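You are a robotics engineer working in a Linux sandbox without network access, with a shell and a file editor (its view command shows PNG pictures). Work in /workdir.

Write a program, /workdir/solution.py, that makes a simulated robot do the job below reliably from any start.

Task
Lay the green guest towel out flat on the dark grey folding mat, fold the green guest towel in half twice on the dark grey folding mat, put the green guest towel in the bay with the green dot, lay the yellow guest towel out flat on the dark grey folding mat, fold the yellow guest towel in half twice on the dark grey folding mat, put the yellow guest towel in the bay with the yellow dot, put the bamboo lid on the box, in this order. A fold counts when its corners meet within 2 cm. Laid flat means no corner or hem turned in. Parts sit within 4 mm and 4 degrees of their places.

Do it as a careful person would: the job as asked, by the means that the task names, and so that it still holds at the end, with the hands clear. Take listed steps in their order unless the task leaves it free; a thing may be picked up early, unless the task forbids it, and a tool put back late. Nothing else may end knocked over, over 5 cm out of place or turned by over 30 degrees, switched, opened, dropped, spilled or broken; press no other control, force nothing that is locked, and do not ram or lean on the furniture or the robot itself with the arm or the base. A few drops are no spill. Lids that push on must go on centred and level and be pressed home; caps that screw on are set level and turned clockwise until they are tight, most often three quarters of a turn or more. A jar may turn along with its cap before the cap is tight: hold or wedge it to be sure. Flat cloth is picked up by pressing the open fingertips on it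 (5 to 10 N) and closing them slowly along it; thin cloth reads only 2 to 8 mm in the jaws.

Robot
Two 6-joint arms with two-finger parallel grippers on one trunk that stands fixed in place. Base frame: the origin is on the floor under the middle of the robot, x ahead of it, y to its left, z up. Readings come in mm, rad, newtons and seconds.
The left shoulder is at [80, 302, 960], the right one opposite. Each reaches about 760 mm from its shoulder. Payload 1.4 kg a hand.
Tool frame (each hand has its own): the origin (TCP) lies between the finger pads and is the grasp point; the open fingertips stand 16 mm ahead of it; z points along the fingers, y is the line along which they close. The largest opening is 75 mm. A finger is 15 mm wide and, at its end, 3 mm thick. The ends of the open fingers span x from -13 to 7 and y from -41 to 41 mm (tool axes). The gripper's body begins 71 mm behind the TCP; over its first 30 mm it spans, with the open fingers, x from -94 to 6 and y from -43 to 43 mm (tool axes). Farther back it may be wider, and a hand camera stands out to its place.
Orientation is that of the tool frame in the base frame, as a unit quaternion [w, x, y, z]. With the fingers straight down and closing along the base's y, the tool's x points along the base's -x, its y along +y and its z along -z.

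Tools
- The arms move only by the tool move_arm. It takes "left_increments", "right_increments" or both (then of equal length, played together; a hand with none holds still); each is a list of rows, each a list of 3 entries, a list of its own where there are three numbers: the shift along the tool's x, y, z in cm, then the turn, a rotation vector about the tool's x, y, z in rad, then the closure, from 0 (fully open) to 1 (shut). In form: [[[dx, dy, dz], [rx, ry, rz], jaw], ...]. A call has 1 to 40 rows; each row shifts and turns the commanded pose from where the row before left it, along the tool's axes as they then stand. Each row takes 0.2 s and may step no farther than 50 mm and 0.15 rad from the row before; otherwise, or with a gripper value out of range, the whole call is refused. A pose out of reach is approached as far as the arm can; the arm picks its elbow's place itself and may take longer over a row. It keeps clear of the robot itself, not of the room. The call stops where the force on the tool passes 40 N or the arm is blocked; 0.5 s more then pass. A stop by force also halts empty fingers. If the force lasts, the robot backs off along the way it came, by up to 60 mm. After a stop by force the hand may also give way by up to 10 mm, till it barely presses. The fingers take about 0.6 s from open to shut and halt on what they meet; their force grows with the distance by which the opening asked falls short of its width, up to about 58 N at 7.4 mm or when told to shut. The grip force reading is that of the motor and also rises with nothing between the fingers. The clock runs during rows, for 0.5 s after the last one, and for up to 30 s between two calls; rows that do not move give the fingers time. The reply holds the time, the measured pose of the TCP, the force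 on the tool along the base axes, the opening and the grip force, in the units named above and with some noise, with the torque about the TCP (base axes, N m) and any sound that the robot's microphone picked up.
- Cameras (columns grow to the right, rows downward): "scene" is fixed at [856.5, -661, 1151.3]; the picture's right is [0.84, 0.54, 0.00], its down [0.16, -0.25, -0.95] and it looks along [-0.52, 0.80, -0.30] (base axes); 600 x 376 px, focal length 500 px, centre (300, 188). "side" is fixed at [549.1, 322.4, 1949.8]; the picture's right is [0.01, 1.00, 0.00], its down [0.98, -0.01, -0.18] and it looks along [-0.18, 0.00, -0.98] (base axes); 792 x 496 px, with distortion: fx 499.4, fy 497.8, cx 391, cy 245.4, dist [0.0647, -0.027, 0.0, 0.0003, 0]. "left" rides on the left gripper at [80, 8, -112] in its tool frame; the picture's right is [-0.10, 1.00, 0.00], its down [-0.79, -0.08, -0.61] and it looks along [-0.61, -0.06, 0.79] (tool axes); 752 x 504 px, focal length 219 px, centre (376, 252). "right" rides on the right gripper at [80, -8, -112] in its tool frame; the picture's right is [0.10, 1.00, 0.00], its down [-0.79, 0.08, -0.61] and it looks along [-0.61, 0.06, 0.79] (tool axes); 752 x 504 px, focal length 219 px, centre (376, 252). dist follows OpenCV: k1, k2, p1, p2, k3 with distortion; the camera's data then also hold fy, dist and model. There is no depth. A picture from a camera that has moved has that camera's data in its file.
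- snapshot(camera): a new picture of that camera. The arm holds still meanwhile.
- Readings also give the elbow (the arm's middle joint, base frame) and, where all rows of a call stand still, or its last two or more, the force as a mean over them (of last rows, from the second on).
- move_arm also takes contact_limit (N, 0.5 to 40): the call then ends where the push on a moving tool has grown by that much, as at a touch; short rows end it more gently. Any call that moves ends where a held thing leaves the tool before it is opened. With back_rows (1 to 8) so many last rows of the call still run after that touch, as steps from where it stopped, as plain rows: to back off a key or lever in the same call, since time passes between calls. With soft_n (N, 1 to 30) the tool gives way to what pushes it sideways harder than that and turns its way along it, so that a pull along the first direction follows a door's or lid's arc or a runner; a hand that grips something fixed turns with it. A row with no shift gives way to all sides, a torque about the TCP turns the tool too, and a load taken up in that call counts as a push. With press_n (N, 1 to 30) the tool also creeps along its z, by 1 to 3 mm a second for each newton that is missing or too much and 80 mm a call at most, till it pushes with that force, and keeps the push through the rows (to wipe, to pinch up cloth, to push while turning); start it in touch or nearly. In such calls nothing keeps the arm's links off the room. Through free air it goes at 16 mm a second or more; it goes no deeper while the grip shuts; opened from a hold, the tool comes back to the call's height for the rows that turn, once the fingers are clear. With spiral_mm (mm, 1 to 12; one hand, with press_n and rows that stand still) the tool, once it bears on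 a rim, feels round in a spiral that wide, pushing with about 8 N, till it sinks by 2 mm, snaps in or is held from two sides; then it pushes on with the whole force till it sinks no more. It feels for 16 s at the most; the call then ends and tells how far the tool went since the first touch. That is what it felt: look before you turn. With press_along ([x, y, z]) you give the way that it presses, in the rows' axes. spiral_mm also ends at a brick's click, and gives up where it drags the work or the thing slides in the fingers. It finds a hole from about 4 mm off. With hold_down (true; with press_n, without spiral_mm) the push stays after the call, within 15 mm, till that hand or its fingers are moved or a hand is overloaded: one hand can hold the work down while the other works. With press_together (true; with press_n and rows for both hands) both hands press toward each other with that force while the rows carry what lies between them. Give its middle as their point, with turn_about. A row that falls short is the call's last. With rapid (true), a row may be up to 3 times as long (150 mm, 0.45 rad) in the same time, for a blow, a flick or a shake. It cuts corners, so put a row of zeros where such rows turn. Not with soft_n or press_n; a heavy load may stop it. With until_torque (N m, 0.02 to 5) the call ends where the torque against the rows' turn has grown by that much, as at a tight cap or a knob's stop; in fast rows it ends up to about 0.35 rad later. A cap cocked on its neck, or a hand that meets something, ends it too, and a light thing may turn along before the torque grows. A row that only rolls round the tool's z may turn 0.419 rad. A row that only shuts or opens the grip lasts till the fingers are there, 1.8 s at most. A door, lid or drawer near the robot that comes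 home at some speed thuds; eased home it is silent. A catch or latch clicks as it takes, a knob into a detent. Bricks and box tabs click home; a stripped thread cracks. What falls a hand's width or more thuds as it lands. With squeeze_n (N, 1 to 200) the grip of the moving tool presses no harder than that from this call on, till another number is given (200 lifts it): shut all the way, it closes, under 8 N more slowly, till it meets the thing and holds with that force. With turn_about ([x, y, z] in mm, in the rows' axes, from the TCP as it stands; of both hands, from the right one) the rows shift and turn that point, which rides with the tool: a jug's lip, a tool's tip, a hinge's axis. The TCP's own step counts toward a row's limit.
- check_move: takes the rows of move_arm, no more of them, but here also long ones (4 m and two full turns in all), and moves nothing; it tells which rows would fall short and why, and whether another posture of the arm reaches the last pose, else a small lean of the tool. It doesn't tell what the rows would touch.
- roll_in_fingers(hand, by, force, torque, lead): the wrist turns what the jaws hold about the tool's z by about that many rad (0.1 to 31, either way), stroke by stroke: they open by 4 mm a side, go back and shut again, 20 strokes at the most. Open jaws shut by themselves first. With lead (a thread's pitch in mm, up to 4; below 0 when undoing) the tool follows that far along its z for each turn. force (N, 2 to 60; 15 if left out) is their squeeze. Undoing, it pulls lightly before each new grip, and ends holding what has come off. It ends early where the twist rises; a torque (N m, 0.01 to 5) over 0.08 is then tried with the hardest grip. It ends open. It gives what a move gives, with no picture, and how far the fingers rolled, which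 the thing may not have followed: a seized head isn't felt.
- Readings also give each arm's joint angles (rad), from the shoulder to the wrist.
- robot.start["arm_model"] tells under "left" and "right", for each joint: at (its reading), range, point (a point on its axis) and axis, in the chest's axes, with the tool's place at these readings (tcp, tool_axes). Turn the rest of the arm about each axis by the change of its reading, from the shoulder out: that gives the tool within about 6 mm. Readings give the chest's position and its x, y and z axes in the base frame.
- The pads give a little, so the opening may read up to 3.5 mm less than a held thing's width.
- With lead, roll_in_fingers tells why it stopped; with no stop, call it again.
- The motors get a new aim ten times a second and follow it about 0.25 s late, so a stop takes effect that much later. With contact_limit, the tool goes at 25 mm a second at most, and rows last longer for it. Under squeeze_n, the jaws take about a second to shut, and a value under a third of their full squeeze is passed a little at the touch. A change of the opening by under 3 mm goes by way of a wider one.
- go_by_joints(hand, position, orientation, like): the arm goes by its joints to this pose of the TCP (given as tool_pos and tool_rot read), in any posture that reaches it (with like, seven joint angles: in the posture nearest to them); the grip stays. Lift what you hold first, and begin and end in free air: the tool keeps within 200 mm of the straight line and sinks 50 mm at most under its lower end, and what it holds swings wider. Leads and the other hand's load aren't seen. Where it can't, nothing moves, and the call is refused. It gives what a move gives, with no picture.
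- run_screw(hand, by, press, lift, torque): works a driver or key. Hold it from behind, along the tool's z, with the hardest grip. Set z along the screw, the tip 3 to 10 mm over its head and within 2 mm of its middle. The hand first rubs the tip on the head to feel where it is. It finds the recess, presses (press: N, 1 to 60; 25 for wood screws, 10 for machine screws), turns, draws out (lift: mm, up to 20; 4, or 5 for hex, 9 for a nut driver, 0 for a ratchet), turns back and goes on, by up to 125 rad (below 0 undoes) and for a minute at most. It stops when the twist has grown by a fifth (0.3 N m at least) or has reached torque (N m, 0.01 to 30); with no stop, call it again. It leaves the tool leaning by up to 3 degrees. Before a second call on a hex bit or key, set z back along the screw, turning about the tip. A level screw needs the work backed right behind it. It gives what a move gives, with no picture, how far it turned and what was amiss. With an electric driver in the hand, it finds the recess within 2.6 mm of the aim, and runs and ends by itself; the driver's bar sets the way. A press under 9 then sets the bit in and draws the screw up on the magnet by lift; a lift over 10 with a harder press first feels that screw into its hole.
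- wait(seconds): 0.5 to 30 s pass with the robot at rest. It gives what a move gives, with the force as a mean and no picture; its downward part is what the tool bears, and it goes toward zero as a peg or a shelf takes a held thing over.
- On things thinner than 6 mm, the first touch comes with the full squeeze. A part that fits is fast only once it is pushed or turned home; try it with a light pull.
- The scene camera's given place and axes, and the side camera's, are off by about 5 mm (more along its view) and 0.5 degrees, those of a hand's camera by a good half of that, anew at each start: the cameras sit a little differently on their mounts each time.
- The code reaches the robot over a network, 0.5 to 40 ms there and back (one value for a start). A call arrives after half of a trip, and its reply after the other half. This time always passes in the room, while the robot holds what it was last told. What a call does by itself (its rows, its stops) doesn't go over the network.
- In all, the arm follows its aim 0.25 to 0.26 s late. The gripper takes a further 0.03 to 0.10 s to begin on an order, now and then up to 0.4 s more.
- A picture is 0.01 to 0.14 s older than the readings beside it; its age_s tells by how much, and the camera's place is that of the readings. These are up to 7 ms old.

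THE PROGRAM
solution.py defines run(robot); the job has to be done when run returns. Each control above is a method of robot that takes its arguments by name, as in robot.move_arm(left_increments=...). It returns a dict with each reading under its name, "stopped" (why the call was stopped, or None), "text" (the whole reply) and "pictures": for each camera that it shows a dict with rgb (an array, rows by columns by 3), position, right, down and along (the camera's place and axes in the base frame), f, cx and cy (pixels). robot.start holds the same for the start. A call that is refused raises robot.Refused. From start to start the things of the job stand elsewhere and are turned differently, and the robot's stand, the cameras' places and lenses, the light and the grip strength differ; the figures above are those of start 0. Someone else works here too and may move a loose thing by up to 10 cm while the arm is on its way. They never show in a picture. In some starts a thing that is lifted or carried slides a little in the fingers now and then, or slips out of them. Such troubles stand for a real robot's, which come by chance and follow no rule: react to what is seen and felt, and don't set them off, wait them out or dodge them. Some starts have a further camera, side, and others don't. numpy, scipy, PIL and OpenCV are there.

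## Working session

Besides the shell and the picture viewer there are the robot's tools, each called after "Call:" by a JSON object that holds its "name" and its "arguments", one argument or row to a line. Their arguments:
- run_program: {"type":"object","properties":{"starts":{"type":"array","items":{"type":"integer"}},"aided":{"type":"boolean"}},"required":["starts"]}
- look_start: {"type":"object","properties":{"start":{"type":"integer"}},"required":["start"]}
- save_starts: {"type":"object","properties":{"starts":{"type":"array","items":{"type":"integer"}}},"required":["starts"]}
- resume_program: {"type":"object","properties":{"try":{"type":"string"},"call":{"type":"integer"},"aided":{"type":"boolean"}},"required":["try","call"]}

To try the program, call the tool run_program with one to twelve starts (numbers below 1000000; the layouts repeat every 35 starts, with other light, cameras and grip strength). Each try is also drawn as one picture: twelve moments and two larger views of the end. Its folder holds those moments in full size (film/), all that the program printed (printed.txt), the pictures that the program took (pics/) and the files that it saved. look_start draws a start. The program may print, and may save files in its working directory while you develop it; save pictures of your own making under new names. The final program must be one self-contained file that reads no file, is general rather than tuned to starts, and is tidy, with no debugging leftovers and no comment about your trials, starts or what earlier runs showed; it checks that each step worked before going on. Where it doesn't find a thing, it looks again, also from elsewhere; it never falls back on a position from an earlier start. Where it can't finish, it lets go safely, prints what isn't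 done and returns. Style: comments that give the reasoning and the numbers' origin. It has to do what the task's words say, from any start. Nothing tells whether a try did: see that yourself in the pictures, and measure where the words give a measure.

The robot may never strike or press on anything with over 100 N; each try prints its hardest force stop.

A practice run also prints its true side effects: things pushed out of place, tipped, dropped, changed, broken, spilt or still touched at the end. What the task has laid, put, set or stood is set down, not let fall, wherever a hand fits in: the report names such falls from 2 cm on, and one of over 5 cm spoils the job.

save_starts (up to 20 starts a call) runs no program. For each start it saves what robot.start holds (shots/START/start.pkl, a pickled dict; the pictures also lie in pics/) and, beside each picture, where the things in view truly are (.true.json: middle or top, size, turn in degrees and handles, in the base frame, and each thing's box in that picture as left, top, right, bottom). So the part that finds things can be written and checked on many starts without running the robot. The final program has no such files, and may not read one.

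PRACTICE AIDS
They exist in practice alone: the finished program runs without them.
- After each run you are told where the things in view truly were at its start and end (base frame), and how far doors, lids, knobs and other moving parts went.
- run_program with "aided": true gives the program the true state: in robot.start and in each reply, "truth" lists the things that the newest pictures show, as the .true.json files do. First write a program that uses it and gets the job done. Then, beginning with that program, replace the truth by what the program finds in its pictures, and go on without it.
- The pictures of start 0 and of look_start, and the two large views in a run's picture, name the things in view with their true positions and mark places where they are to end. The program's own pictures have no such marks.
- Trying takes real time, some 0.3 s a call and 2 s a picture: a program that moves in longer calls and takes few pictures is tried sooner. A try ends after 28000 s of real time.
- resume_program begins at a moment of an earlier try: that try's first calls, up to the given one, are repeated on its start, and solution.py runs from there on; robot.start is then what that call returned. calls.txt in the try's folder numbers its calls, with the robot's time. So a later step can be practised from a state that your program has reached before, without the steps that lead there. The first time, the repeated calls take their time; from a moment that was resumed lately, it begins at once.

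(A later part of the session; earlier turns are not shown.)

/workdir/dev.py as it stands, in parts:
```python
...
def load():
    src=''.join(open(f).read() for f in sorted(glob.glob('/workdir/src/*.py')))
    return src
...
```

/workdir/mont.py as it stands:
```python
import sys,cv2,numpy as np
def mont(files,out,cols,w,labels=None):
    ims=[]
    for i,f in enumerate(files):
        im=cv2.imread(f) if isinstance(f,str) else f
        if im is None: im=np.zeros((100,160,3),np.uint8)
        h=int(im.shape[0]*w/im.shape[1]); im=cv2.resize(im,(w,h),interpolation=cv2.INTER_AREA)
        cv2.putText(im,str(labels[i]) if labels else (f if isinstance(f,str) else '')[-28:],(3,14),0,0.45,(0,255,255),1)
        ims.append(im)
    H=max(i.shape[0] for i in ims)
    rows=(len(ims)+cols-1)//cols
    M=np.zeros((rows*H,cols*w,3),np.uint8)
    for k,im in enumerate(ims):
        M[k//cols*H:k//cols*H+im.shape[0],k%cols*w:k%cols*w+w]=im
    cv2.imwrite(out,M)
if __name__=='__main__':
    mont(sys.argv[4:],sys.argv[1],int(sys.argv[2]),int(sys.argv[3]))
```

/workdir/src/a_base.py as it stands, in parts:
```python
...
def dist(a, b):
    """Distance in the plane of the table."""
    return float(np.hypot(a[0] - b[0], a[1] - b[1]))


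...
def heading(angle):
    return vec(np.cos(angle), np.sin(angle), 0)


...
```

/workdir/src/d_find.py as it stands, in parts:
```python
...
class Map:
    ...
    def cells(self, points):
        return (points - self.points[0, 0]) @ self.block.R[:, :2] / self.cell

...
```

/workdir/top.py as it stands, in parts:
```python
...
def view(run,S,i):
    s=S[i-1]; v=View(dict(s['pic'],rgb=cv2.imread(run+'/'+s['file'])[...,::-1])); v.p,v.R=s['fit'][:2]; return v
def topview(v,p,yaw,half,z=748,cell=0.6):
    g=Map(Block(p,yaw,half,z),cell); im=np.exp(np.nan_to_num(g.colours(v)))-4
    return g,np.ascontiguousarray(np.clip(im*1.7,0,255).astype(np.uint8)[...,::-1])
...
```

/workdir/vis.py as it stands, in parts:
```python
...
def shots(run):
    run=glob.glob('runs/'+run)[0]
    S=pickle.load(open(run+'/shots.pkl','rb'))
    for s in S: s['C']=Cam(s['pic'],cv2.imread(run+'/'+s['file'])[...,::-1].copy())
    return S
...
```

```bash
cd /workdir; cat dev.py ex3.py solution.py ev.sh; cat top.py | head -60
```

```text
import time, pickle, glob, os
def load():
    src=''.join(open(f).read() for f in sorted(glob.glob('/workdir/src/*.py')))
    return src
import linecache; _s=load(); linecache.cache['src']=(len(_s),None,_s.splitlines(True),'src'); exec(compile(_s,'src','exec'),globals())
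class Rec:
    """wraps the robot: logs calls, saves pictures with the truth"""
    def __init__(s,robot):
        s._r=robot; s.start=robot.start; s.Refused=robot.Refused; s.f=open('log.txt','w'); s.t0=time.time(); s.last=robot.start; s.truth={}; s.n=0; s.tag=''; s.shots=[]; s.quiet=False
        s._t(robot.start)
    def _t(s,r):
        for t in r.get('truth') or []: s.truth[t['name']]=t
    def T(s,name): return [t for n,t in s.truth.items() if name in n][0]
    def corners(s,c='green'): return np.array(s.T(c+' guest')['own_corners'])
    def log(s,*a): print('[%.0f/%.1f]'%(time.time()-s.t0,s.last['time']),*[np.round(x,1).tolist() if isinstance(x,np.ndarray) else (round(x,2) if isinstance(x,float) else x) for x in a],file=s.f,flush=True)
    def tlog(s,c):
        t=s.T(c+' guest'); s.log('   truth',c,np.array(t['own_corners']).astype(int).tolist(),t['lies_open'],t['top_z'])
    def __getattr__(s,name):
        def f(**k):
            r=getattr(s._r,name)(**k); s._t(r); s.calls=getattr(s,'__dict__').get('calls',0)+1
            if name=='snapshot':
                c=k['camera']; P=r['pictures'][c]; s.n+=1; fn=f's{s.n:03d}_{s.tag}_{c}.png'
                cv2.imwrite(fn,np.asarray(P['rgb'])[...,::-1])
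                s.shots.append(dict(file=fn,cam=c,call=s.calls,pic={a:b for a,b in P.items() if a!='rgb'},truth=list(s.truth.values()),r={a:b for a,b in s.last.items() if a not in('pictures','truth','text','arm_model')}))
                pickle.dump(s.shots,open('shots.pkl','wb'))
            elif 'time' in r:
                s.last=r
                odd=[l[:150] for l in r['text'].split('\n') if any(w in l for w in('short','sound','heard','stopped'))]
                if odd or not s.quiet:
                    s.log('#%d'%s.calls,*[x for h in HANDS if h+'_increments' in k for x in(h[0].upper(),len(k[h+'_increments']),np.array(r[h+'_tool_pos']).round().astype(int),'F',np.array(r.get(h+'_mean force',r[h+'_wrist_force'])),'w',r[h+'_grip_width'],r[h+'_grip_force'])],*odd)
            return r
        return f
TOP=[c for c in (globals().get(n) for n in('Job','Packer','Folder','Spreader')) if c][0]
def startno(): return int(os.getcwd().split('start')[-1].split('_')[0])
def runno(): return int(os.getcwd().split('/')[-1][:3])
class Dev(TOP):
    def __init__(s,robot,state=None):
        s.rec=Rec(robot); s.rec.quiet=True; super().__init__(s.rec); s.log=s.rec.log; s.states={}; s.nshape=0; s.viewids=[]
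        if state:
            run,call=state; S=pickle.load(open(glob.glob('/workdir/runs/%s/states.pkl'%run)[0],'rb')); d=S[max(k for k in S if k<=call)]
            s.rec.calls=call; s.rec.truth={**d['truth'],**s.rec.truth}
            for a,(e,i) in zip(s.arms,d['arms']): a.errors,a.information=e,i; a.resync(); a.jaw=1. if a.width<20 else a.jaw
            for k in('mat','work','box','lid'): setattr(s,k,Block(*d[k]))
            s.places=d['places']
    lay_step=30
    def laying_path(s,*a): return laying_path(*a)
    def get_bearings(s): super().get_bearings(); s.report()
    def save(s):
        if s.lid:
            s.states[s.rec.calls]=dict(arms=[(a.errors,a.information) for a in s.arms],places=dict(s.places),truth=dict(s.rec.truth),**{k:(b.p,b.yaw,b.half,b.top) for k in('mat','work','box','lid') for b in [getattr(s,k)]})
            pickle.dump(s.states,open('states.pkl','wb'))
    def look(s,arm):
        v=super().look(arm); s.rec.shots[-1]['fit']=(v.p,v.R,v.fits); pickle.dump(s.rec.shots,open('shots.pkl','wb')); s.viewids.append(s.rec.n); s.save(); return v
    def towel(s,c,**k):
        s.viewids=[]; s.colour=c; return super().towel(c,**k)
    def own(s,p):
        """truth -> the program's frame"""
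        m=s.rec.T('folding mat'); return (np.array(p,float)-m['top'])@rot(UP*np.radians(m['yaw']+90))@s.mat.R.T+s.mat.p
    def tc(s,c): return s.own(s.rec.corners(c))
    def aided(s): return bool(s.rec.truth)
    def report(s):
        if not s.aided(): return
        m=s.rec.T('folding mat'); out=['mat',s.mat.p[:2]-m['top'][:2],np.degrees(s.mat.yaw)-m['yaw']-90,'work',s.mat.local(s.work.p)[:2],round(np.degrees(s.work.yaw-s.mat.yaw))]
        for n,b in(('towel box',s.box),('lid',s.lid)):
            t=s.rec.T(n); out+=[n,(b.p-s.own(t['centre']))[:2],wrap(np.degrees(b.yaw-s.mat.yaw)-t['yaw']+m['yaw'],180)]
        s.log(*out,'fits',[x['fit'][2] for x in s.rec.shots if 'fit' in x])
    def note(s,kind,*a):
        if kind=='shape':
            c,sh,tips=a; s.nshape+=1; s.colour=c; t=s.rec.T(c+' guest') if s.aided() else None
            C=s.tc(c) if t else np.zeros((0,3)); s.C=C
            s.log('SHAPE',s.nshape,'#%d'%s.rec.calls,c,'area %.2f'%(sh.area/62500),'whole' if sh.whole else 'PART',*(['open',t['lies_open'],'top',int(t['top_z'])] if t else []),*(['far-left-near-right',np.linalg.norm(q-np.roll(q,1,0),axis=1).astype(int),'diag',int(dist(q[0],q[2])),int(dist(q[1],q[3]))] if tips is not None and (q:=np.roll(tips,-int(np.argmax(s.work.local(tips)@vec(1,1,0))),0)) is not None else []),'at',s.work.local(sh.middle)[:2].astype(int))
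            s.rec.f.flush(); s.shapes=getattr(s,'shapes',[])+[dict(n=s.nshape,colour=c,views=list(s.viewids),C=C,call=s.rec.calls,grips=[],truth=t,middle=sh.middle)]; pickle.dump(s.shapes,open('shapes.pkl','wb'))
        elif kind=='choice':
            s.shapes[-1]['grips']=a[1]; s.shapes[-1].setdefault('tried',[]).append(a); pickle.dump(s.shapes,open('shapes.pkl','wb'))
            s.log('   choice',float(a[0]),*[('c' if k else 'h')+('%d:%d'%(d.argmin(),d.min()) if len(d) else '') for p,k in a[1] for d in [np.linalg.norm((s.C-p)[:,:2],axis=1)]])
        elif kind=='pinched':
            if s.aided():
                for x in a[0]: s.look(x)
                C=s.tc(s.colour); T=[x.pose[0]+TIP*x.pose[1][:,2] for x in a[0]]; y=[x.pose[1][:,1] for x in a[0]][0]; y=y*np.sign(y@(heading(s.work.yaw)+heading(s.work.yaw+np.pi/2))); m=np.mean(T,0)
                s.log('   pinched: corners along closing line',np.round((C-m)@y).astype(int),'miss',*[np.round(t-sp)[:2].astype(int) for t,(sp,_) in zip(T,a[0].values())])
        elif kind=='folded':
            c,k,sh,b,ex=a; s.log('FOLD%d'%k,'#%d'%s.rec.calls,c,'size',b.half*2,'excess',ex,'area %.3f'%(sh.area/62500),'yaw',int(np.degrees(b.yaw-s.work.yaw))); s.rel(b.R[:,0],c,'F%d'%k)
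            s.folds=getattr(s,'folds',[])+[dict(k=k,colour=c,views=list(s.viewids),C=s.tc(c) if s.aided() else None,call=s.rec.calls,block=(b.p,b.yaw,b.half),excess=ex)]; pickle.dump(s.folds,open('folds.pkl','wb'))
        elif kind in('stowed','over bay'):
            s.rel(s.box.R[:,0],a[0],kind+' #%d'%s.rec.calls)
            s.folds=getattr(s,'folds',[])+[dict(k=3 if kind=='stowed' else 4,colour=a[0],views=list(s.viewids[-2:]),C=s.tc(a[0]) if s.aided() else None,call=s.rec.calls,block=(s.bay(a[0]),s.work.yaw,(80,80)),excess=0)]; pickle.dump(s.folds,open('folds.pkl','wb'))
            if s.aided() and kind=='stowed': s.log('   off bay',(s.own(s.rec.T(a[0]+' guest')['centre'])-s.bay(a[0]))[:2])
        elif kind=='room':
            s.log('ROOM #%d'%s.rec.calls,a[0],'area %.2f'%(a[1].area/62500),'depth',float(a[2])); s.shapes=getattr(s,'shapes',[])+[dict(n=0,colour=a[0],views=list(s.viewids),C=s.tc(a[0]) if s.aided() else np.zeros((0,3)),middle=a[1].middle,call=s.rec.calls,grips=[])]
        elif kind=='end':
            arm,way,flap,d=a; s.log('   end',arm.name,'way',int(round(way@s.work.R[:,1])),'flap',float(flap),'moved',float(d@way),'z',float(arm.tip[2]-740))
        elif kind=='box':
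            s.log('BOX #%d'%s.rec.calls,'score',a[1],'doubt',a[2],'moved',(a[0].p-s.box.p)[:2],*(['est-true',(a[0].p-s.own(s.rec.T('towel box')['centre']))[:2]] if s.aided() else []))
        elif kind=='lid':
            s.log('LID #%d'%s.rec.calls,'score',a[1],'doubt',a[2]); s.box and s.lidlog(a[0])
        elif kind=='lifted':
            s.aided() and s.hand_view(a[0]); s.log('   hand',a[0].pose[0],'F',a[0].force,'w',a[0].width); s.lidlog(s.box)
        else: s.log('  ',kind,*a)
    def lidlog(s,b):
        if s.aided():
            t=s.rec.T('lid'); x=s.rec.T('towel box'); m=s.rec.T('folding mat')
            s.log('   est-true',(b.p-s.own(t['centre']))[:2],wrap(np.degrees(b.yaw-s.mat.yaw)-t['yaw']+m['yaw'],180),'lid-box',np.subtract(t['centre'],x['centre'])[:2],wrap(t['yaw']-x['yaw'],180),'z',t['foot_top_z'],'tilt',t['tilt'],'box',np.subtract(x['centre'],m['top'])[:2])
    def pinch(s,stands,*a,**k):
        try: return super().pinch(stands,*a,**k)
        finally: s.log('   pinch',*[(x.name[0],x.width,s.reply[x.name+'_grip_force']) for x in stands])
    def rel(s,n,c='green',tag=''):
        if not s.aided(): return
        C=s.tc(c); e=np.cross(UP,n); D=C-C.mean(0); t=s.rec.T(c+' guest')
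        s.log('  ',tag,'n',np.round(D@n).astype(int),'e',np.round(D@e).astype(int),'z',C[:,2].astype(int)-740,'xy',round(max(dist(a,b) for a in C for b in C)),'3d',round(max(np.linalg.norm(a-b) for a in C for b in C)),t['lies_open'],int(t['top_z']))
"""fold-2 experiments: scooping the end"""
from ex2 import *
class Ex3(Ex):
    def low(s,spot,R,way,width,height=0.):
        """TCP with the lower fingertip's outer edge at spot"""
        sgn=-np.sign(R[:,1]@way)
        return at(spot,TABLE+height)-R@vec(-3,sgn*(width/2+3),16.5)
    def scoop(s,arm,way,depth=45,tilt=0.8,width=36,push=5,slide=42,lean=0.,trace=True):
        strip=s.strip; s.obstacles=[]
        edge=strip.point(strip.half[0]-depth,0)-strip.half[1]*way
        R=tipped(facing(strip.yaw,lean),way,tilt)
        def W(d,h,**k): return {arm:Way(s.low(edge+d*way,R,way,width,h),R,**k)}
        s.reach(W(-18,70,width=width)); s.look(arm)
        s.move(W(-18,14),step=30); s.settle([arm],1.0)
        s.move(W(-18,0,push=push),step=9,rest=1); s.stage('down',arm); s.log('F',arm.force)
        if trace:
            for d in np.linspace(-18,slide-18,3)[1:]:
                s.move(W(d,0),step=8,rest=1); s.stage('in%d'%d,arm); s.log('F',arm.force)
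        else: s.move(W(slide-18,0),step=8,rest=1); s.stage('in',arm)
        s.move({arm:Way(width=0,push=0)},rest=1); s.stage('shut',arm)
        s.move({arm:Way(arm.goal[0]+25*UP)},step=10); s.stage('up',arm)
        return R
    def endover(s,arm,way,depth=42,flap=44,width=56,tilt=0.1,roll=0.55,short=2,push=8,away=None,path=TURN_PATH):
        strip=s.strip; s.obstacles=[]
        s.log('variant depth',depth,'flap',flap,'width',width,'tilt',tilt,'roll',roll)
        edge=strip.point(strip.half[0]-depth,0)-strip.half[1]*way
        spot=edge+(flap-width/2)*way
        R0=facing(strip.yaw,level_lean(arm,spot,strip.yaw,[],width)); R=tipped(R0,way,tilt)
        touched=s.pinch({arm:(spot,R)},width,True,3,push)[arm]; s.stage('pinched',arm)
        f=(touched-edge)@way+width/2
        start=arm.tip; end=start+(2*strip.half[1]-2*f+arm.width/2-short)*way
        def pose(p,h,r,w):
            T=tipped(R0,-way,r*roll); return Way(touching(p,T,h),T,w,0)
        s.move({arm:[pose(start+(end-start)*t,h,r,0) for t,h,r in path]},step=20); s.settle([arm],2.5); s.stage('laid',arm)
        A=[pose(end+b*way,h,r,w) for b,h,r,w in away or ((0,30,1,40),(32,44,.7,40),(70,64,.4,40),(73,105,0,40))]
        s.move({arm:A[0]},rest=1); s.stage('open',arm); s.move({arm:A[1:]},step=11)
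        s.rec.tag='end'; s.survey(strip.p+50*way,close=True); s.stage('end',arm,False)
    def fold2(s,colour,arm,sign,**k):
        strip=s.begin(colour)
        if sign<0:
            s.E=-s.E; o=s.order; s.order=[o[3],o[2],o[1],o[0]]
        s.endover(arm,s.E,**k)
        s.places[colour]=strip.p+50*s.E
        shape=s.towel(colour,close=True); s.stack,ex=shape.rectangle(strip.yaw); s.note('folded',colour,2,shape,s.stack,ex)
        s.obstacles=None
        s.inspect(arm,s.stack.p+s.stack.half[0]*s.N+s.stack.half[1]*s.E,s.N,s.E,80,0)
    def inspect(s,arm,corner,N,way,out,rise):
        for tag,off,face in (('iE',out*way-30*N,N),('iN',out*N,-way)):
            s.rec.tag=tag
            try:
                c=at(corner+off,TABLE+195+rise); R=facing(bearing(face),0); p=c-R@Arm.CAMERA; R=arm.leaned(p,R); p=c-R@Arm.CAMERA
                s.reach({arm:Way(p,arm.leaned(p,R),OPEN,0)}); s.look(arm)
            except Trouble as t: s.log(tag,t)
    def stow2(s,colour,arm,width=65,inset=8,b=28,push=9,low=20,spread=6,ahead=6,pull=0):
        stack=s.stack; way=stack.R[:,1]*np.sign(stack.R[:,1]@s.E); N=stack.R[:,0]; s.find_box(); bay=s.bay(colour)
        s.log('variant stow',width,inset,b)
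        a=stack.half[0]-inset-width/2; c=stack.half[1]-b
        spot=stack.p+a*N+c*way; yaw=bearing(-way)
        lean=level_lean(arm,spot,yaw,s.blocks,width,0,10); take=facing(yaw,lean)
        opts=[]
        for k in range(4):
            turn=wrap(s.box.yaw+k*np.pi/2-yaw); T=rot(UP*turn); mid=bay-T@(8*N+5*way)
            end=mid+T@(a*N+c*way); l=level_lean(arm,end,yaw+turn,walls(s.box),width,lean,18)
            if l is not None: opts.append((2*abs(l-lean)+0.2*abs(turn),turn,l,mid))
        _,turn,l,mid=min(opts,key=lambda o:o[0]); T=rot(UP*turn); put=facing(yaw+turn,l); s.log('lean',lean,l,'turn',turn)
        s.pinch({arm:(spot,take)},width,height=10,push=push); s.stage('pinched',arm)
        shut=mid+T@((a+(width-arm.width)/2+ahead)*N+c*way); far=mid-T@(10*N+25*way)
        s.move({arm:[Way(touching(spot+(stack.p-spot)*0.8,take,80)),Way(touching(stack.p,take,185))]},step=30,rest=1); s.stage('hang',arm)
        s.move({arm:Way(touching(far,put,185),put)},step=30,rest=1); s.look(arm)
        s.N,s.E=T@N,T@way
        with s.among(walls(s.box)):
            s.settle([arm],2.0)
            s.move({arm:[Way(touching(far+(shut-far)*t,put,h)) for t,h in((0,120),(0.35,100),(0.7,68),(1,35),(1,low+2))]},step=15); s.stage('laid',arm)
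            s.move({arm:Way(touching(shut,put,low-4),push=spread)},rows=2,rest=1); s.stage('pressed',arm); s.log('F',arm.force)
            s.move({arm:Way(touching(mid+T@((a-pull)*N+c*way),put,low-4),width=width)},rows=6,rest=1); s.stage('open',arm); s.log('F',arm.force)
            s.move({arm:[Way(arm.goal[0]-30*put[:,2],push=0),Way(touching(bay,put,135))]},step=25)
        s.rec.tag='in'; s.survey(bay,close=True); s.stage('in',arm,False)
        s.inspect(arm,mid+T@(62*N+62*way),T@N,T@way,50,20)
import sys; sys.path.insert(0,'/workdir')
from ex3 import *
def run(robot):
    st=startno()
    s=Ex3(robot,{1:('031_start1',68),2:('031_start2',78),3:('031_start3',80),15:('031_start15',66),12:('040_start12',139)}[st])
    s.fold2('green',s.left,1,depth=34,flap=40,tilt=0.2)
    s.stow2('green',s.left,width=62,inset=10)
#!/bin/bash
# logs and pictures of the newest N runs
cd /workdir; ds=$(ls -d runs/* | tail -$1); for d in $ds; do echo "== $d"; cut -c1-200 $d/log.txt | grep -v -E "BOX|lean|F2 n"; done
python -c "
from mont import mont; import cv2,glob
fs=[f for d in '''$ds'''.split() for f in sorted(glob.glob(d+'/s0*.png')) if any('_'+k+'_' in f for k in '$2'.split(','))]; mont([cv2.imread(f)[:330,150:600] for f in fs],'view/a.png',${3:-5},1500//${3:-5},[f[5:8]+f.split('/')[-1][4:-4] for f in fs])"; date
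"""top views of logged folds: top.py RUN [k]"""
import sys,glob,pickle
from dev import *
from mont import mont
def view(run,S,i):
    s=S[i-1]; v=View(dict(s['pic'],rgb=cv2.imread(run+'/'+s['file'])[...,::-1])); v.p,v.R=s['fit'][:2]; return v
def topview(v,p,yaw,half,z=748,cell=0.6):
    g=Map(Block(p,yaw,half,z),cell); im=np.exp(np.nan_to_num(g.colours(v)))-4
    return g,np.ascontiguousarray(np.clip(im*1.7,0,255).astype(np.uint8)[...,::-1])
if __name__=='__main__':
    ims=[];lab=[]
    for run in sorted(glob.glob('runs/'+sys.argv[1]+'*')):
        if not os.path.exists(run+'/folds.pkl'): continue
        S=pickle.load(open(run+'/shots.pkl','rb'))
        for f in pickle.load(open(run+'/folds.pkl','rb')):
            if len(sys.argv)>2 and str(f['k']) not in sys.argv[2]: continue
            for i in f['views'][:int(sys.argv[4]) if len(sys.argv)>4 else 2]:
                p,yaw,half=f['block']; g,im=topview(view(run,S,i),p,yaw,(90,90 if f['k']==2 else 150))
                if f['C'] is not None:
                    for k,c in enumerate(g.cells(f['C'])): cv2.circle(im,(int(c[1]),int(c[0])),2,(0,0,255),-1)
                ims.append(im); lab.append(run[5:].replace('_start','/')+' %s%d'%(f['colour'][0],f['call']))
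    cols=int(sys.argv[3]) if len(sys.argv)>3 else 4
    mont(ims,'view/a.png',cols,min(420,1500//cols),lab)
def masked(run,S,i):
    s=S[i-1]
    class R: start=s['r']
    b=Body(R); v=b.hand_view(b.arms[HANDS.index(s['cam'])],dict(s['pic'],rgb=cv2.imread(run+'/'+s['file'])[...,::-1])); v.p,v.R=s['fit'][:2]; return v
```

```bash
cd /workdir; cat ex2.py; for d in runs/04[4-9]* runs/050*; do echo "== $d"; cut -c1-190 $d/log.txt | grep -v -E "BOX|lean|F2 n"; done | head -150
```

```text
"""fold-2 experiments from a state after fold 1"""
from dev import *
class Ex(Dev):
    def begin(s,colour):
        s.colour=colour
        shape=s.towel(colour,close=True); s.strip=shape.rectangle(s.work.yaw)[0]
        s.N=s.strip.R[:,0]; s.E=s.strip.R[:,1]
        C=s.tc(colour); e=(C-C.mean(0))@s.E
        front=sorted([k for k in range(4) if e[k]>0],key=lambda k:-C[k,2]); rear=sorted([k for k in range(4) if e[k]<0],key=lambda k:C[k,2])
        s.order=front+rear; s.stage('strip',s.left,False); return s.strip
    def stage(s,tag,arm,shot=True,other=False):
        s.rec.tag=tag
        if shot: s.hand_view(arm)
        if other: s.hand_view(s.other(arm))
        C=s.tc(s.colour)[s.order]; tip=arm.pose[0]+TIP*arm.pose[1][:,2]; D=C-tip; M=C-C.mean(0)
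        s.log(tag.ljust(7),'tip',np.round([(tip-s.strip.p)@s.E,(tip-s.strip.p)@s.N,tip[2]-740]).astype(int),'w',arm.width,'e',np.round(D@s.E).astype(int),'n',np.round(D@s.N).astype(int),'z',C[:,2].astype(int)-740,'xy',round(max(dist(a,b) for a in C for b in C)))
    def crest(s,depth=35,bias=-3,width=65,push=8,path=FOLD_PATH,opening=35,trace=True,lift=125):
        arm=s.left; strip=s.strip; spot=strip.point(strip.half[0]-depth,-bias); way=s.E
        R=facing(strip.yaw,level_lean(arm,spot,strip.yaw,s.blocks,width))
        s.pinch({arm:(spot,R)},width,True,3,push); s.stage('pinched',arm)
        crest=spot+60*way
        ways=[Way(touching(spot,R,lift),R)]+[Way(touching(crest-short*way,T,h),T) for short,h,roll in path for T in [tipped(R,-way,roll)]]
        if trace:
            for k,w in enumerate(ways): s.move({arm:w},step=25); s.stage('p%d'%k,arm)
        else: s.move({arm:ways},step=25); s.stage('laid',arm)
        s.move({arm:Way(width=opening)},rest=1); s.stage('open',arm)
        s.move({arm:[Way(p:=arm.goal[0]-35*arm.goal[1][:,2]),Way(p+50*UP)]},step=30); s.stage('out',arm)
    def classic(s,depth=35,inset=30,width=56,roll=1.0,over=0,opening=40,last=30,push=8):
        arm=s.left; strip=s.strip; way=s.E; s.blocks=[]
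        spot=strip.point(strip.half[0]-depth,-strip.half[1]+inset)
        R=facing(strip.yaw,level_lean(arm,spot,strip.yaw,s.blocks,width))
        s.pinch({arm:(spot,R)},width,True,3,push); s.stage('pinched',arm)
        C=s.tc(s.colour)[s.order]; low=(C[0]-strip.p)@way
        end=strip.point(strip.half[0]-depth,low-inset-width/2-10+over)
        s.move({arm:[Way(touching(spot+(end-spot)*t,T,h),T) for t,h,r in((0.12,55,0.2),(0.35,80,0.55),(0.6,80,0.85),(0.85,55,1),(1,last,1)) for T in [tipped(R,-way,r*roll)]]},step=20); s.stage('laid',arm)
        s.move({arm:Way(width=opening)},rest=1); s.stage('open',arm)
        s.move({arm:Way(arm.goal[0]+30*way+15*UP,tipped(R,-way,roll*0.7))},step=10); pass
        s.move({arm:[Way(p:=arm.goal[0]+35*way+20*UP,tipped(R,-way,roll*0.4)),Way(p+40*UP,R)]},step=12,rest=2); pass
        s.rec.tag='end'; s.survey(s.strip.point(0,50),close=True); s.stage('end',arm,False)
== runs/044_start15
[4/102.0] strip   tip [116, 8, 143] w 74.8 e [11, 11, -246, -246] n [48, 46, 41, 46] z [13, 7, 5, 11] xy 257
[4/102.0] variant depth 62 flap 44 width 56 tilt 0.12 roll 0.55
[26/114.5]    pinch ('l', 7.1, 46.4)
[27/114.5] pinched tip [-106, -2, 10] w 7.1 e [213, 213, -26, -22] n [59, 57, 17, 47] z [13, 7, 8, 16] xy 243
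[44/119.3] laid    tip [56, -2, 28] w 6.5 e [46, 46, -19, -4] n [60, 58, 29, 56] z [13, 7, 44, 47] xy 72
[48/120.5] open    tip [55, -3, 29] w 39.4 e [47, 47, 34, 43] n [60, 58, 44, 55] z [12, 6, 50, 47] xy 21
[61/126.0] end     tip [167, -4, 140] w 74.5 e [-65, -65, -63, -51] n [61, 59, 49, 55] z [11, 5, 25, 18] xy 15
== runs/045_start15
[3/102.0] strip   tip [116, 8, 143] w 74.8 e [11, 11, -246, -246] n [48, 46, 41, 46] z [13, 7, 5, 11] xy 257
[3/102.0] variant depth 30 flap 36 width 56 tilt 0.2 roll 0.55
[21/112.5]    pinch ('l', 6.5, 35.3)
[22/112.5] pinched tip [-117, 33, 9] w 6.5 e [219, 220, -10, -8] n [34, 32, 12, 20] z [13, 7, 12, 19] xy 231
[33/115.9] laid    tip [62, 35, 30] w 6.5 e [45, 45, -7, 2] n [29, 27, 16, 25] z [13, 7, 37, 43] xy 54
[37/117.1] open    tip [62, 35, 30] w 40.5 e [45, 45, 26, 35] n [29, 27, 18, 22] z [13, 7, 49, 49] xy 22
[47/122.6] end     tip [167, -5, 138] w 74.8 e [-60, -60, -66, -55] n [69, 67, 62, 64] z [12, 6, 24, 22] xy 11
== runs/046_start15
[4/102.0] strip   tip [116, 8, 143] w 74.8 e [12, 11, -246, -246] n [48, 46, 41, 46] z [13, 7, 5, 11] xy 257
[4/102.0] variant depth 52 flap 46 width 42 tilt 0.0 roll 0.55
[46/116.3]    pinch ('l', 8.8, 28.8)
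[48/116.3] pinched tip [-96, 9, 9] w 8.8 e [207, 208, -33, -27] n [51, 49, 33, 36] z [13, 7, 3, 9] xy 242
[65/119.8] laid    tip [58, 10, 31] w 7.8 e [51, 51, -32, -20] n [50, 48, 37, 42] z [13, 7, 36, 41] xy 84
[72/121.1] open    tip [57, 10, 31] w 39.8 e [52, 52, -24, -7] n [51, 49, 40, 48] z [13, 7, 43, 48] xy 77
[86/126.7] end     tip [167, -3, 140] w 74.8 e [-57, -57, -53, -39] n [63, 61, 57, 56] z [10, 4, 19, 10] xy 19
== runs/047_start15
[4/102.0] strip   tip [116, 8, 143] w 74.8 e [11, 11, -246, -246] n [48, 46, 41, 46] z [13, 7, 5, 11] xy 257
[4/102.0] variant depth 36 flap 34 width 56 tilt 0.2 roll 0.55
[32/115.0]    pinch ('l', 7.5, 32.7)
[33/115.0] pinched tip [-119, 30, 12] w 7.5 e [222, 222, -9, -7] n [34, 32, 20, 25] z [13, 7, 15, 27] xy 231
[50/118.4] laid    tip [69, 32, 30] w 7.1 e [34, 35, -10, 5] n [31, 29, 21, 28] z [13, 7, 38, 46] xy 46
[55/119.6] open    tip [69, 32, 29] w 40.5 e [34, 34, 20, 30] n [32, 30, 26, 27] z [13, 7, 37, 40] xy 15
[68/125.1] end     tip [167, -4, 140] w 74.8 e [-63, -63, -74, -60] n [68, 66, 63, 64] z [11, 5, 27, 21] xy 14
[71/126.4] FOLD2 #96 green size [87.1, 122.9] excess 55.21 area 0.274 yaw -5
[78/129.2] variant stow 65 8 28
[114/140.1]    pinch ('l', 15.0, 57.3)
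[116/140.1] pinched tip [82, -8, 19] w 15.0 e [27, 27, 16, 30] n [50, 48, 38, 48] z [11, 5, 28, 20] xy 17
[131/142.2] hang    tip [50, -13, 182] w 15.0 e [30, 29, 18, 38] n [21, 15, 33, 30] z [132, 126, 154, 145] xy 21
[175/149.6] laid    tip [313, -178, 23] w 14.6 e [28, 23, 18, 35] n [48, 27, 41, 47] z [13, 9, 29, 24] xy 23
[186/151.4] open    tip [315, -165, 19] w 64.3 e [31, 26, 19, 35] n [71, 45, 65, 71] z [14, 8, 29, 27] xy 28
[198/156.7] in      tip [402, -150, 140] w 72.8 e [-58, -62, -71, -54] n [56, 31, 56, 59] z [10, 12, 28, 18] xy 28
== runs/048_start2
[4/119.4] strip   tip [113, 11, 143] w 74.7 e [13, 16, -241, -245] n [47, 37, 37, 43] z [11, 7, 6, 13] xy 261
[4/119.4] variant depth 36 flap 34 width 56 tilt 0.2 roll 0.55
[26/132.7]    pinch ('l', 5.3, 54.4)
[27/132.7] pinched tip [-121, 28, 18] w 5.3 e [218, 222, -11, -11] n [42, 32, 15, 23] z [11, 7, 12, 26] xy 233
[44/137.6] laid    tip [66, 27, 28] w 5.0 e [32, 36, -9, 2] n [42, 32, 15, 27] z [11, 7, 30, 40] xy 49
[47/138.8] open    tip [65, 27, 29] w 40.0 e [34, 38, 20, 34] n [42, 33, 27, 31] z [11, 7, 38, 43] xy 21
[57/144.6] end     tip [166, -2, 141] w 75.0 e [-68, -63, -77, -56] n [71, 62, 57, 61] z [11, 6, 30, 20] xy 21
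[60/145.9] FOLD2 #110 green size [134.7, 126.2] excess 4.83 area 0.276 yaw 0
[65/148.8] variant stow 65 8 28
[93/159.8]    pinch ('l', 14.6, 54.7)
[95/159.8] pinched tip [81, 23, 18] w 14.6 e [22, 23, 12, 26] n [8, 3, 7, 15] z [9, 10, 33, 21] xy 16
[111/162.0] hang    tip [46, 6, 186] w 14.6 e [24, 24, 14, 27] n [8, 3, 7, 15] z [177, 177, 201, 189] xy 16
[160/169.4] laid    tip [325, -130, 22] w 14.6 e [21, 22, 12, 26] n [8, 3, 6, 14] z [13, 14, 38, 26] xy 16
[168/171.2] open    tip [324, -111, 20] w 65.4 e [23, 25, 16, 33] n [-2, -10, 11, 15] z [9, 9, 40, 32] xy 26
[177/176.4] in      tip [410, -128, 142] w 74.4 e [-63, -61, -73, -54] n [15, 7, 35, 38] z [9, 9, 37, 31] xy 32
== runs/049_start2
[4/119.4] strip   tip [113, 11, 143] w 74.7 e [13, 16, -241, -245] n [47, 37, 37, 43] z [11, 7, 6, 13] xy 261
[4/119.4] variant depth 34 flap 40 width 56 tilt 0.2 roll 0.55
[28/129.2]    pinch ('l', 6.5, 43.9)
[30/129.2] pinched tip [-116, 28, 15] w 6.5 e [220, 224, -7, -7] n [39, 29, 17, 24] z [11, 7, 14, 24] xy 231
[51/133.3] laid    tip [59, 28, 30] w 6.2 e [45, 49, -10, 1] n [38, 28, 16, 25] z [11, 7, 30, 42] xy 60
[57/134.5] open    tip [58, 28, 29] w 40.0 e [46, 50, 22, 35] n [38, 28, 18, 23] z [11, 7, 41, 47] xy 31
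[71/140.3] end     tip [166, -2, 140] w 75.0 e [-63, -59, -78, -57] n [68, 58, 50, 54] z [11, 7, 27, 19] xy 24
[75/141.6] FOLD2 #105 green size [132.4, 133.3] excess 5.96 area 0.286 yaw 2
[95/152.2] variant stow 62 10 28
[149/168.6]    pinch ('l', 12.4, 49.4)
[150/168.6] pinched tip [84, 21, 18] w 12.4 e [18, 22, 5, 20] n [13, 9, 4, 8] z [7, 4, 38, 22] xy 17
[165/170.8] hang    tip [44, 7, 186] w 12.4 e [20, 23, 7, 22] n [14, 10, 5, 9] z [175, 172, 207, 191] xy 17
[209/178.1] laid    tip [328, -77, 23] w 12.4 e [17, 20, 5, 19] n [15, 11, 4, 10] z [14, 11, 44, 28] xy 17
[216/179.3] pressed tip [326, -77, 19] w 12.1 e [18, 21, 6, 21] n [15, 12, 4, 9] z [13, 9, 41, 25] xy 17
[216/179.3] F [0.2, -0.8, 9.7]
[227/181.4] open    tip [328, -90, 18] w 61.7 e [24, 26, 9, 27] n [25, 21, 15, 15] z [18, 13, 29, 27] xy 18
[227/181.4] F [2.2, 0.6, 6.1]
[238/186.9] in      tip [410, -129, 141] w 74.1 e [-53, -51, -71, -52] n [54, 50, 47, 44] z [18, 12, 28, 25] xy 20
== runs/050_start3
[4/128.8] strip   tip [114, 15, 144] w 74.9 e [13, 14, -241, -243] n [42, 39, 36, 35] z [13, 7, 6, 19] xy 257
[4/128.8] variant depth 34 flap 40 width 56 tilt 0.2 roll 0.55
[25/141.7]    pinch ('l', 6.8, 35.8)
[26/141.7] pinched tip [-112, 32, 11] w 6.8 e [214, 215, -18, -14] n [36, 33, 9, 20] z [13, 7, 7, 24] xy 234
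[46/145.1] laid    tip [59, 31, 29] w 6.5 e [44, 45, -22, -2] n [36, 33, 2, 23] z [13, 7, 29, 45] xy 74
[51/146.3] open    tip [58, 30, 30] w 39.6 e [45, 46, -16, 33] n [37, 34, 10, 26] z [13, 7, 43, 50] xy 66
[62/151.8] end     tip [165, -3, 139] w 74.9 e [-62, -61, -73, -57] n [69, 66, 54, 59] z [12, 7, 28, 19] xy 19
[66/153.2] FOLD2 #110 green size [135.5, 129.4] excess 5.7 area 0.284 yaw 0
[80/162.8] variant stow 62 10 28
[120/179.0]    pinch ('l', 12.2, 51.3)
[121/179.0] pinched tip [82, 27, 19] w 12.2 e [21, 22, 11, 24] n [15, 12, 4, 11] z [9, 4, 43, 23] xy 14
[132/181.2] hang    tip [44, 5, 180] w 11.5 e [23, 24, 13, 26] n [15, 10, 4, 10] z [171, 163, 204, 184] xy 15
[160/187.4] laid    tip [296, 14, 26] w 11.5 e [21, 23, 12, 25] n [16, 13, 4, 9] z [21, 15, 51, 31] xy 15
[169/188.6] pressed tip [296, 14, 18] w 11.5 e [21, 22, 12, 25] n [16, 14, 4, 9] z [16, 9, 44, 24] xy 15
[169/188.6] F [-0.1, 0.1, 6.6]
[177/190.6] open    tip [296, -1, 20] w 62.3 e [30, 22, 16, 33] n [9, -6, 10, 8] z [15, 15, 37, 24] xy 18
[177/190.6] F [1.8, -0.4, 6.1]
[187/195.6] in      tip [380, -40, 143] w 74.9 e [-47, -53, -63, -46] n [36, 25, 41, 37] z [11, 9, 27, 18] xy 19
```

```bash
cd /workdir; cat > cz.py <<'EOF'
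"""corner zooms: cz.py RUNGLOB k cols"""
import sys
from top import *
ims=[];lab=[]
k=int(sys.argv[2])
for pat in sys.argv[1].split(','):
  for run in sorted(glob.glob('runs/'+pat+'*')):
    if not os.path.exists(run+'/folds.pkl'): continue
    S=pickle.load(open(run+'/shots.pkl','rb'))
    for f in pickle.load(open(run+'/folds.pkl','rb')):
        if f['k']!=k or f['C'] is None: continue
        C=f['C']; p,yaw,half=f['block']
        cs=[C.mean(0)] if k>1 else [C[(C-C.mean(0))@heading(yaw+np.pi/2)*sg>0].mean(0) for sg in(1,-1)]
        for c in cs:
          for i in f['views'][:2]:
            v=view(run,S,i); g,im=topview(v,c,yaw,(45,45),z=740+(24 if k>1 else 12),cell=0.4)
            for q in C:
                ray=q-v.p; q2=v.p+ray*(g.block.top-v.p[2])/ray[2]; a=g.cells(q2); cv2.circle(im,(int(a[1]),int(a[0])),2,(0,0,255),-1)
            ims.append(im); lab.append(run[5:].replace('_start','/')+' %d'%(max(dist(a,b) for a in C for b in C)))
print(len(ims))
cols=int(sys.argv[3]); o=int(sys.argv[4]) if len(sys.argv)>4 else 0
mont(ims[o:o+cols*4],'view/a.png',cols,1500//cols,lab[o:o+cols*4])
EOF
python cz.py 04,05 2 6
```

```text
14
```

View /workdir/view/a.png

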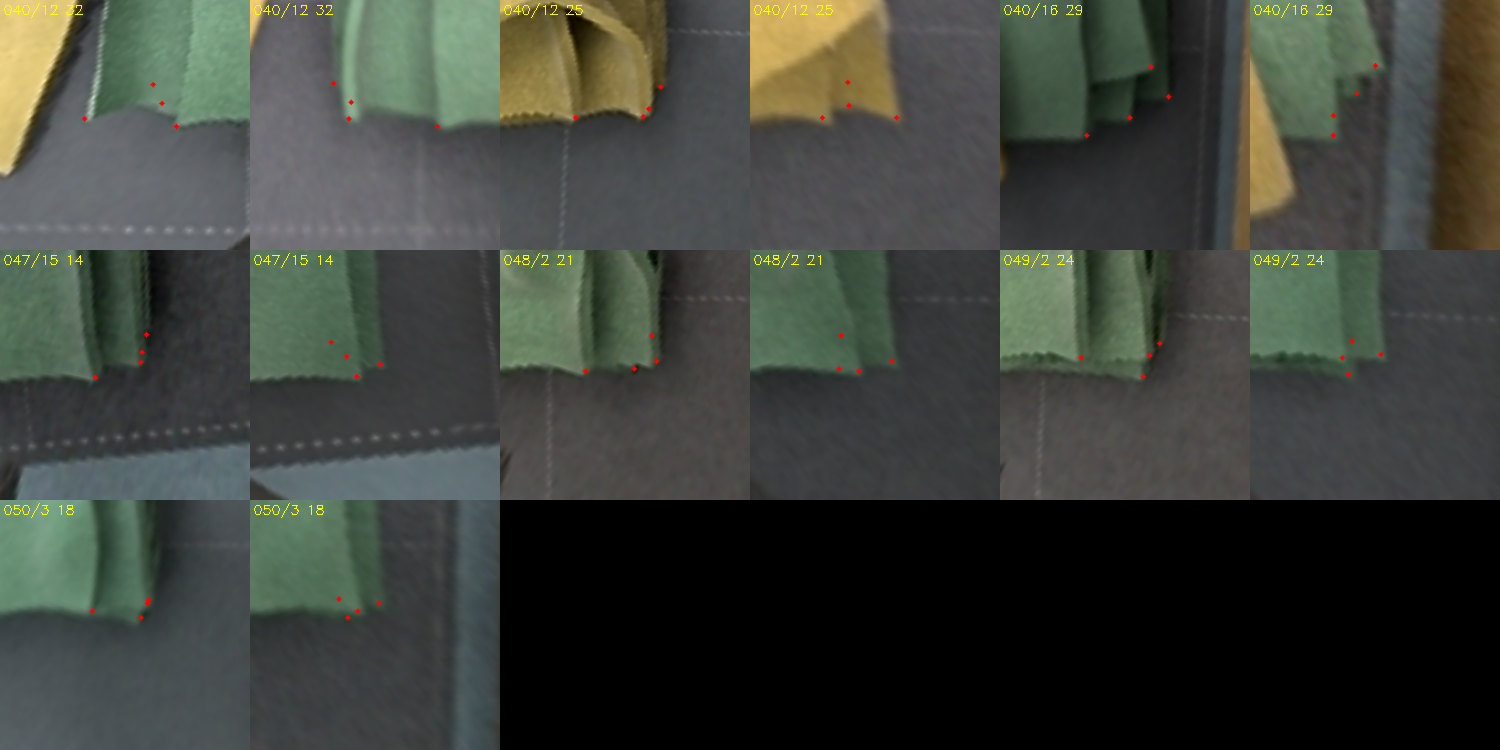

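```bash
cd /workdir; cat > f1stat.py <<'EOF'
import sys,glob,pickle
from dev import *
for pat in sys.argv[1].split(','):
  for run in sorted(glob.glob('runs/'+pat+'*')):
    if not os.path.exists(run+'/folds.pkl'): continue
    for f in pickle.load(open(run+'/folds.pkl','rb')):
        if f['k']!=1 or f['C'] is None: continue
        C=f['C']; p,yaw,half=f['block']; N,E=heading(yaw),heading(yaw+np.pi/2); o=[]
        try:
          for sg in (1,-1):
            a=C[(C-C.mean(0))@E*sg>0]; a=a[np.argsort(a[:,2])]; d=a[1]-a[0]; o+=[d@E,d@N,a[1,2]-740]
        except Exception: pass
        print(run[5:],f['colour'][0],f['call'],'top-bottom left(e,n,z) right(e,n,z)',np.round(o).astype(int),'size',np.round(np.array(half)*2),'ex %.0f'%f['excess'])
EOF
python f1stat.py 02,03,04
```

```text
027_start2 g 80 top-bottom left(e,n,z) right(e,n,z) [ -5   1  12  -5 -10  12] size [122. 257.] ex 3
031_start1 g 68 top-bottom left(e,n,z) right(e,n,z) [-1  6 16 -1  8  9] size [128. 254.] ex 5
031_start11 g 124 top-bottom left(e,n,z) right(e,n,z) [-1  8  8  0  7  8] size [128. 256.] ex 2
031_start11 y 282 top-bottom left(e,n,z) right(e,n,z) [ 4 -8 12  6 -5 11] size [127. 255.] ex 4
031_start14 g 183 top-bottom left(e,n,z) right(e,n,z) [-4  1 15 -2 -3  8] size [132. 255.] ex 6
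031_start14 y 431 top-bottom left(e,n,z) right(e,n,z) [ 3 -7  7  4 -2 13] size [128. 254.] ex 5
031_start15 g 66 top-bottom left(e,n,z) right(e,n,z) [ 0  2 13  0  5 11] size [127. 253.] ex 2
031_start15 y 195 top-bottom left(e,n,z) right(e,n,z) [-4  7  8 -3  0  9] size [128. 254.] ex 5
031_start19 g 116 top-bottom left(e,n,z) right(e,n,z) [-3  5  7 -2  8  6] size [125. 243.] ex 18
031_start19 y 248 top-bottom left(e,n,z) right(e,n,z) [ -6   3  10  -5 -14   9] size [128. 254.] ex 6
031_start2 g 78 top-bottom left(e,n,z) right(e,n,z) [-3 10 11 -4  6 13] size [129. 254.] ex 3
031_start20 g 213 top-bottom left(e,n,z) right(e,n,z) [  6 -15  18   9  -7  11] size [127. 258.] ex 5
031_start20 y 313 top-bottom left(e,n,z) right(e,n,z) [-1 -1 10 -2 -9  8] size [128. 254.] ex 3
031_start24 g 122 top-bottom left(e,n,z) right(e,n,z) [-5 11  8 -6 -4  8] size [123. 226.] ex 23
031_start24 y 252 top-bottom left(e,n,z) right(e,n,z) [-1 -1  9 -2  0 10] size [129. 252.] ex 6
031_start3 g 80 top-bottom left(e,n,z) right(e,n,z) [-1  3 13 -2 -1 19] size [130. 255.] ex 2
031_start5 g 216 top-bottom left(e,n,z) right(e,n,z) [-1  1  9  2 -3 12] size [129. 254.] ex 6
031_start7 g 133 top-bottom left(e,n,z) right(e,n,z) [ 3  1 14  3  5  9] size [129. 253.] ex 6
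031_start7 y 346 top-bottom left(e,n,z) right(e,n,z) [ 1 -6 10  3 -7  9] size [127. 253.] ex 4
031_start9 g 122 top-bottom left(e,n,z) right(e,n,z) [-1 -1  9  1 -1 16] size [129. 248.] ex 6
040_start12 g 139 top-bottom left(e,n,z) right(e,n,z) [ 3 -2  8  3  6  7] size [131. 254.] ex 3
040_start12 y 271 top-bottom left(e,n,z) right(e,n,z) [-2  4  9 -1  4  9] size [128. 255.] ex 3
040_start16 g 83 top-bottom left(e,n,z) right(e,n,z) [ 2  7 13 -1 10 12] size [122. 235.] ex 24
040_start16 g 216 top-bottom left(e,n,z) right(e,n,z) [-2  5  9 -1  7 11] size [126. 237.] ex 21
040_start16 g 562 top-bottom left(e,n,z) right(e,n,z) [ -5   0  15  -1 -23  33] size [130. 250.] ex 4
040_start16 g 997 top-bottom left(e,n,z) right(e,n,z) [-16  14   9  -7   5  42] size [134. 193.] ex 38
```

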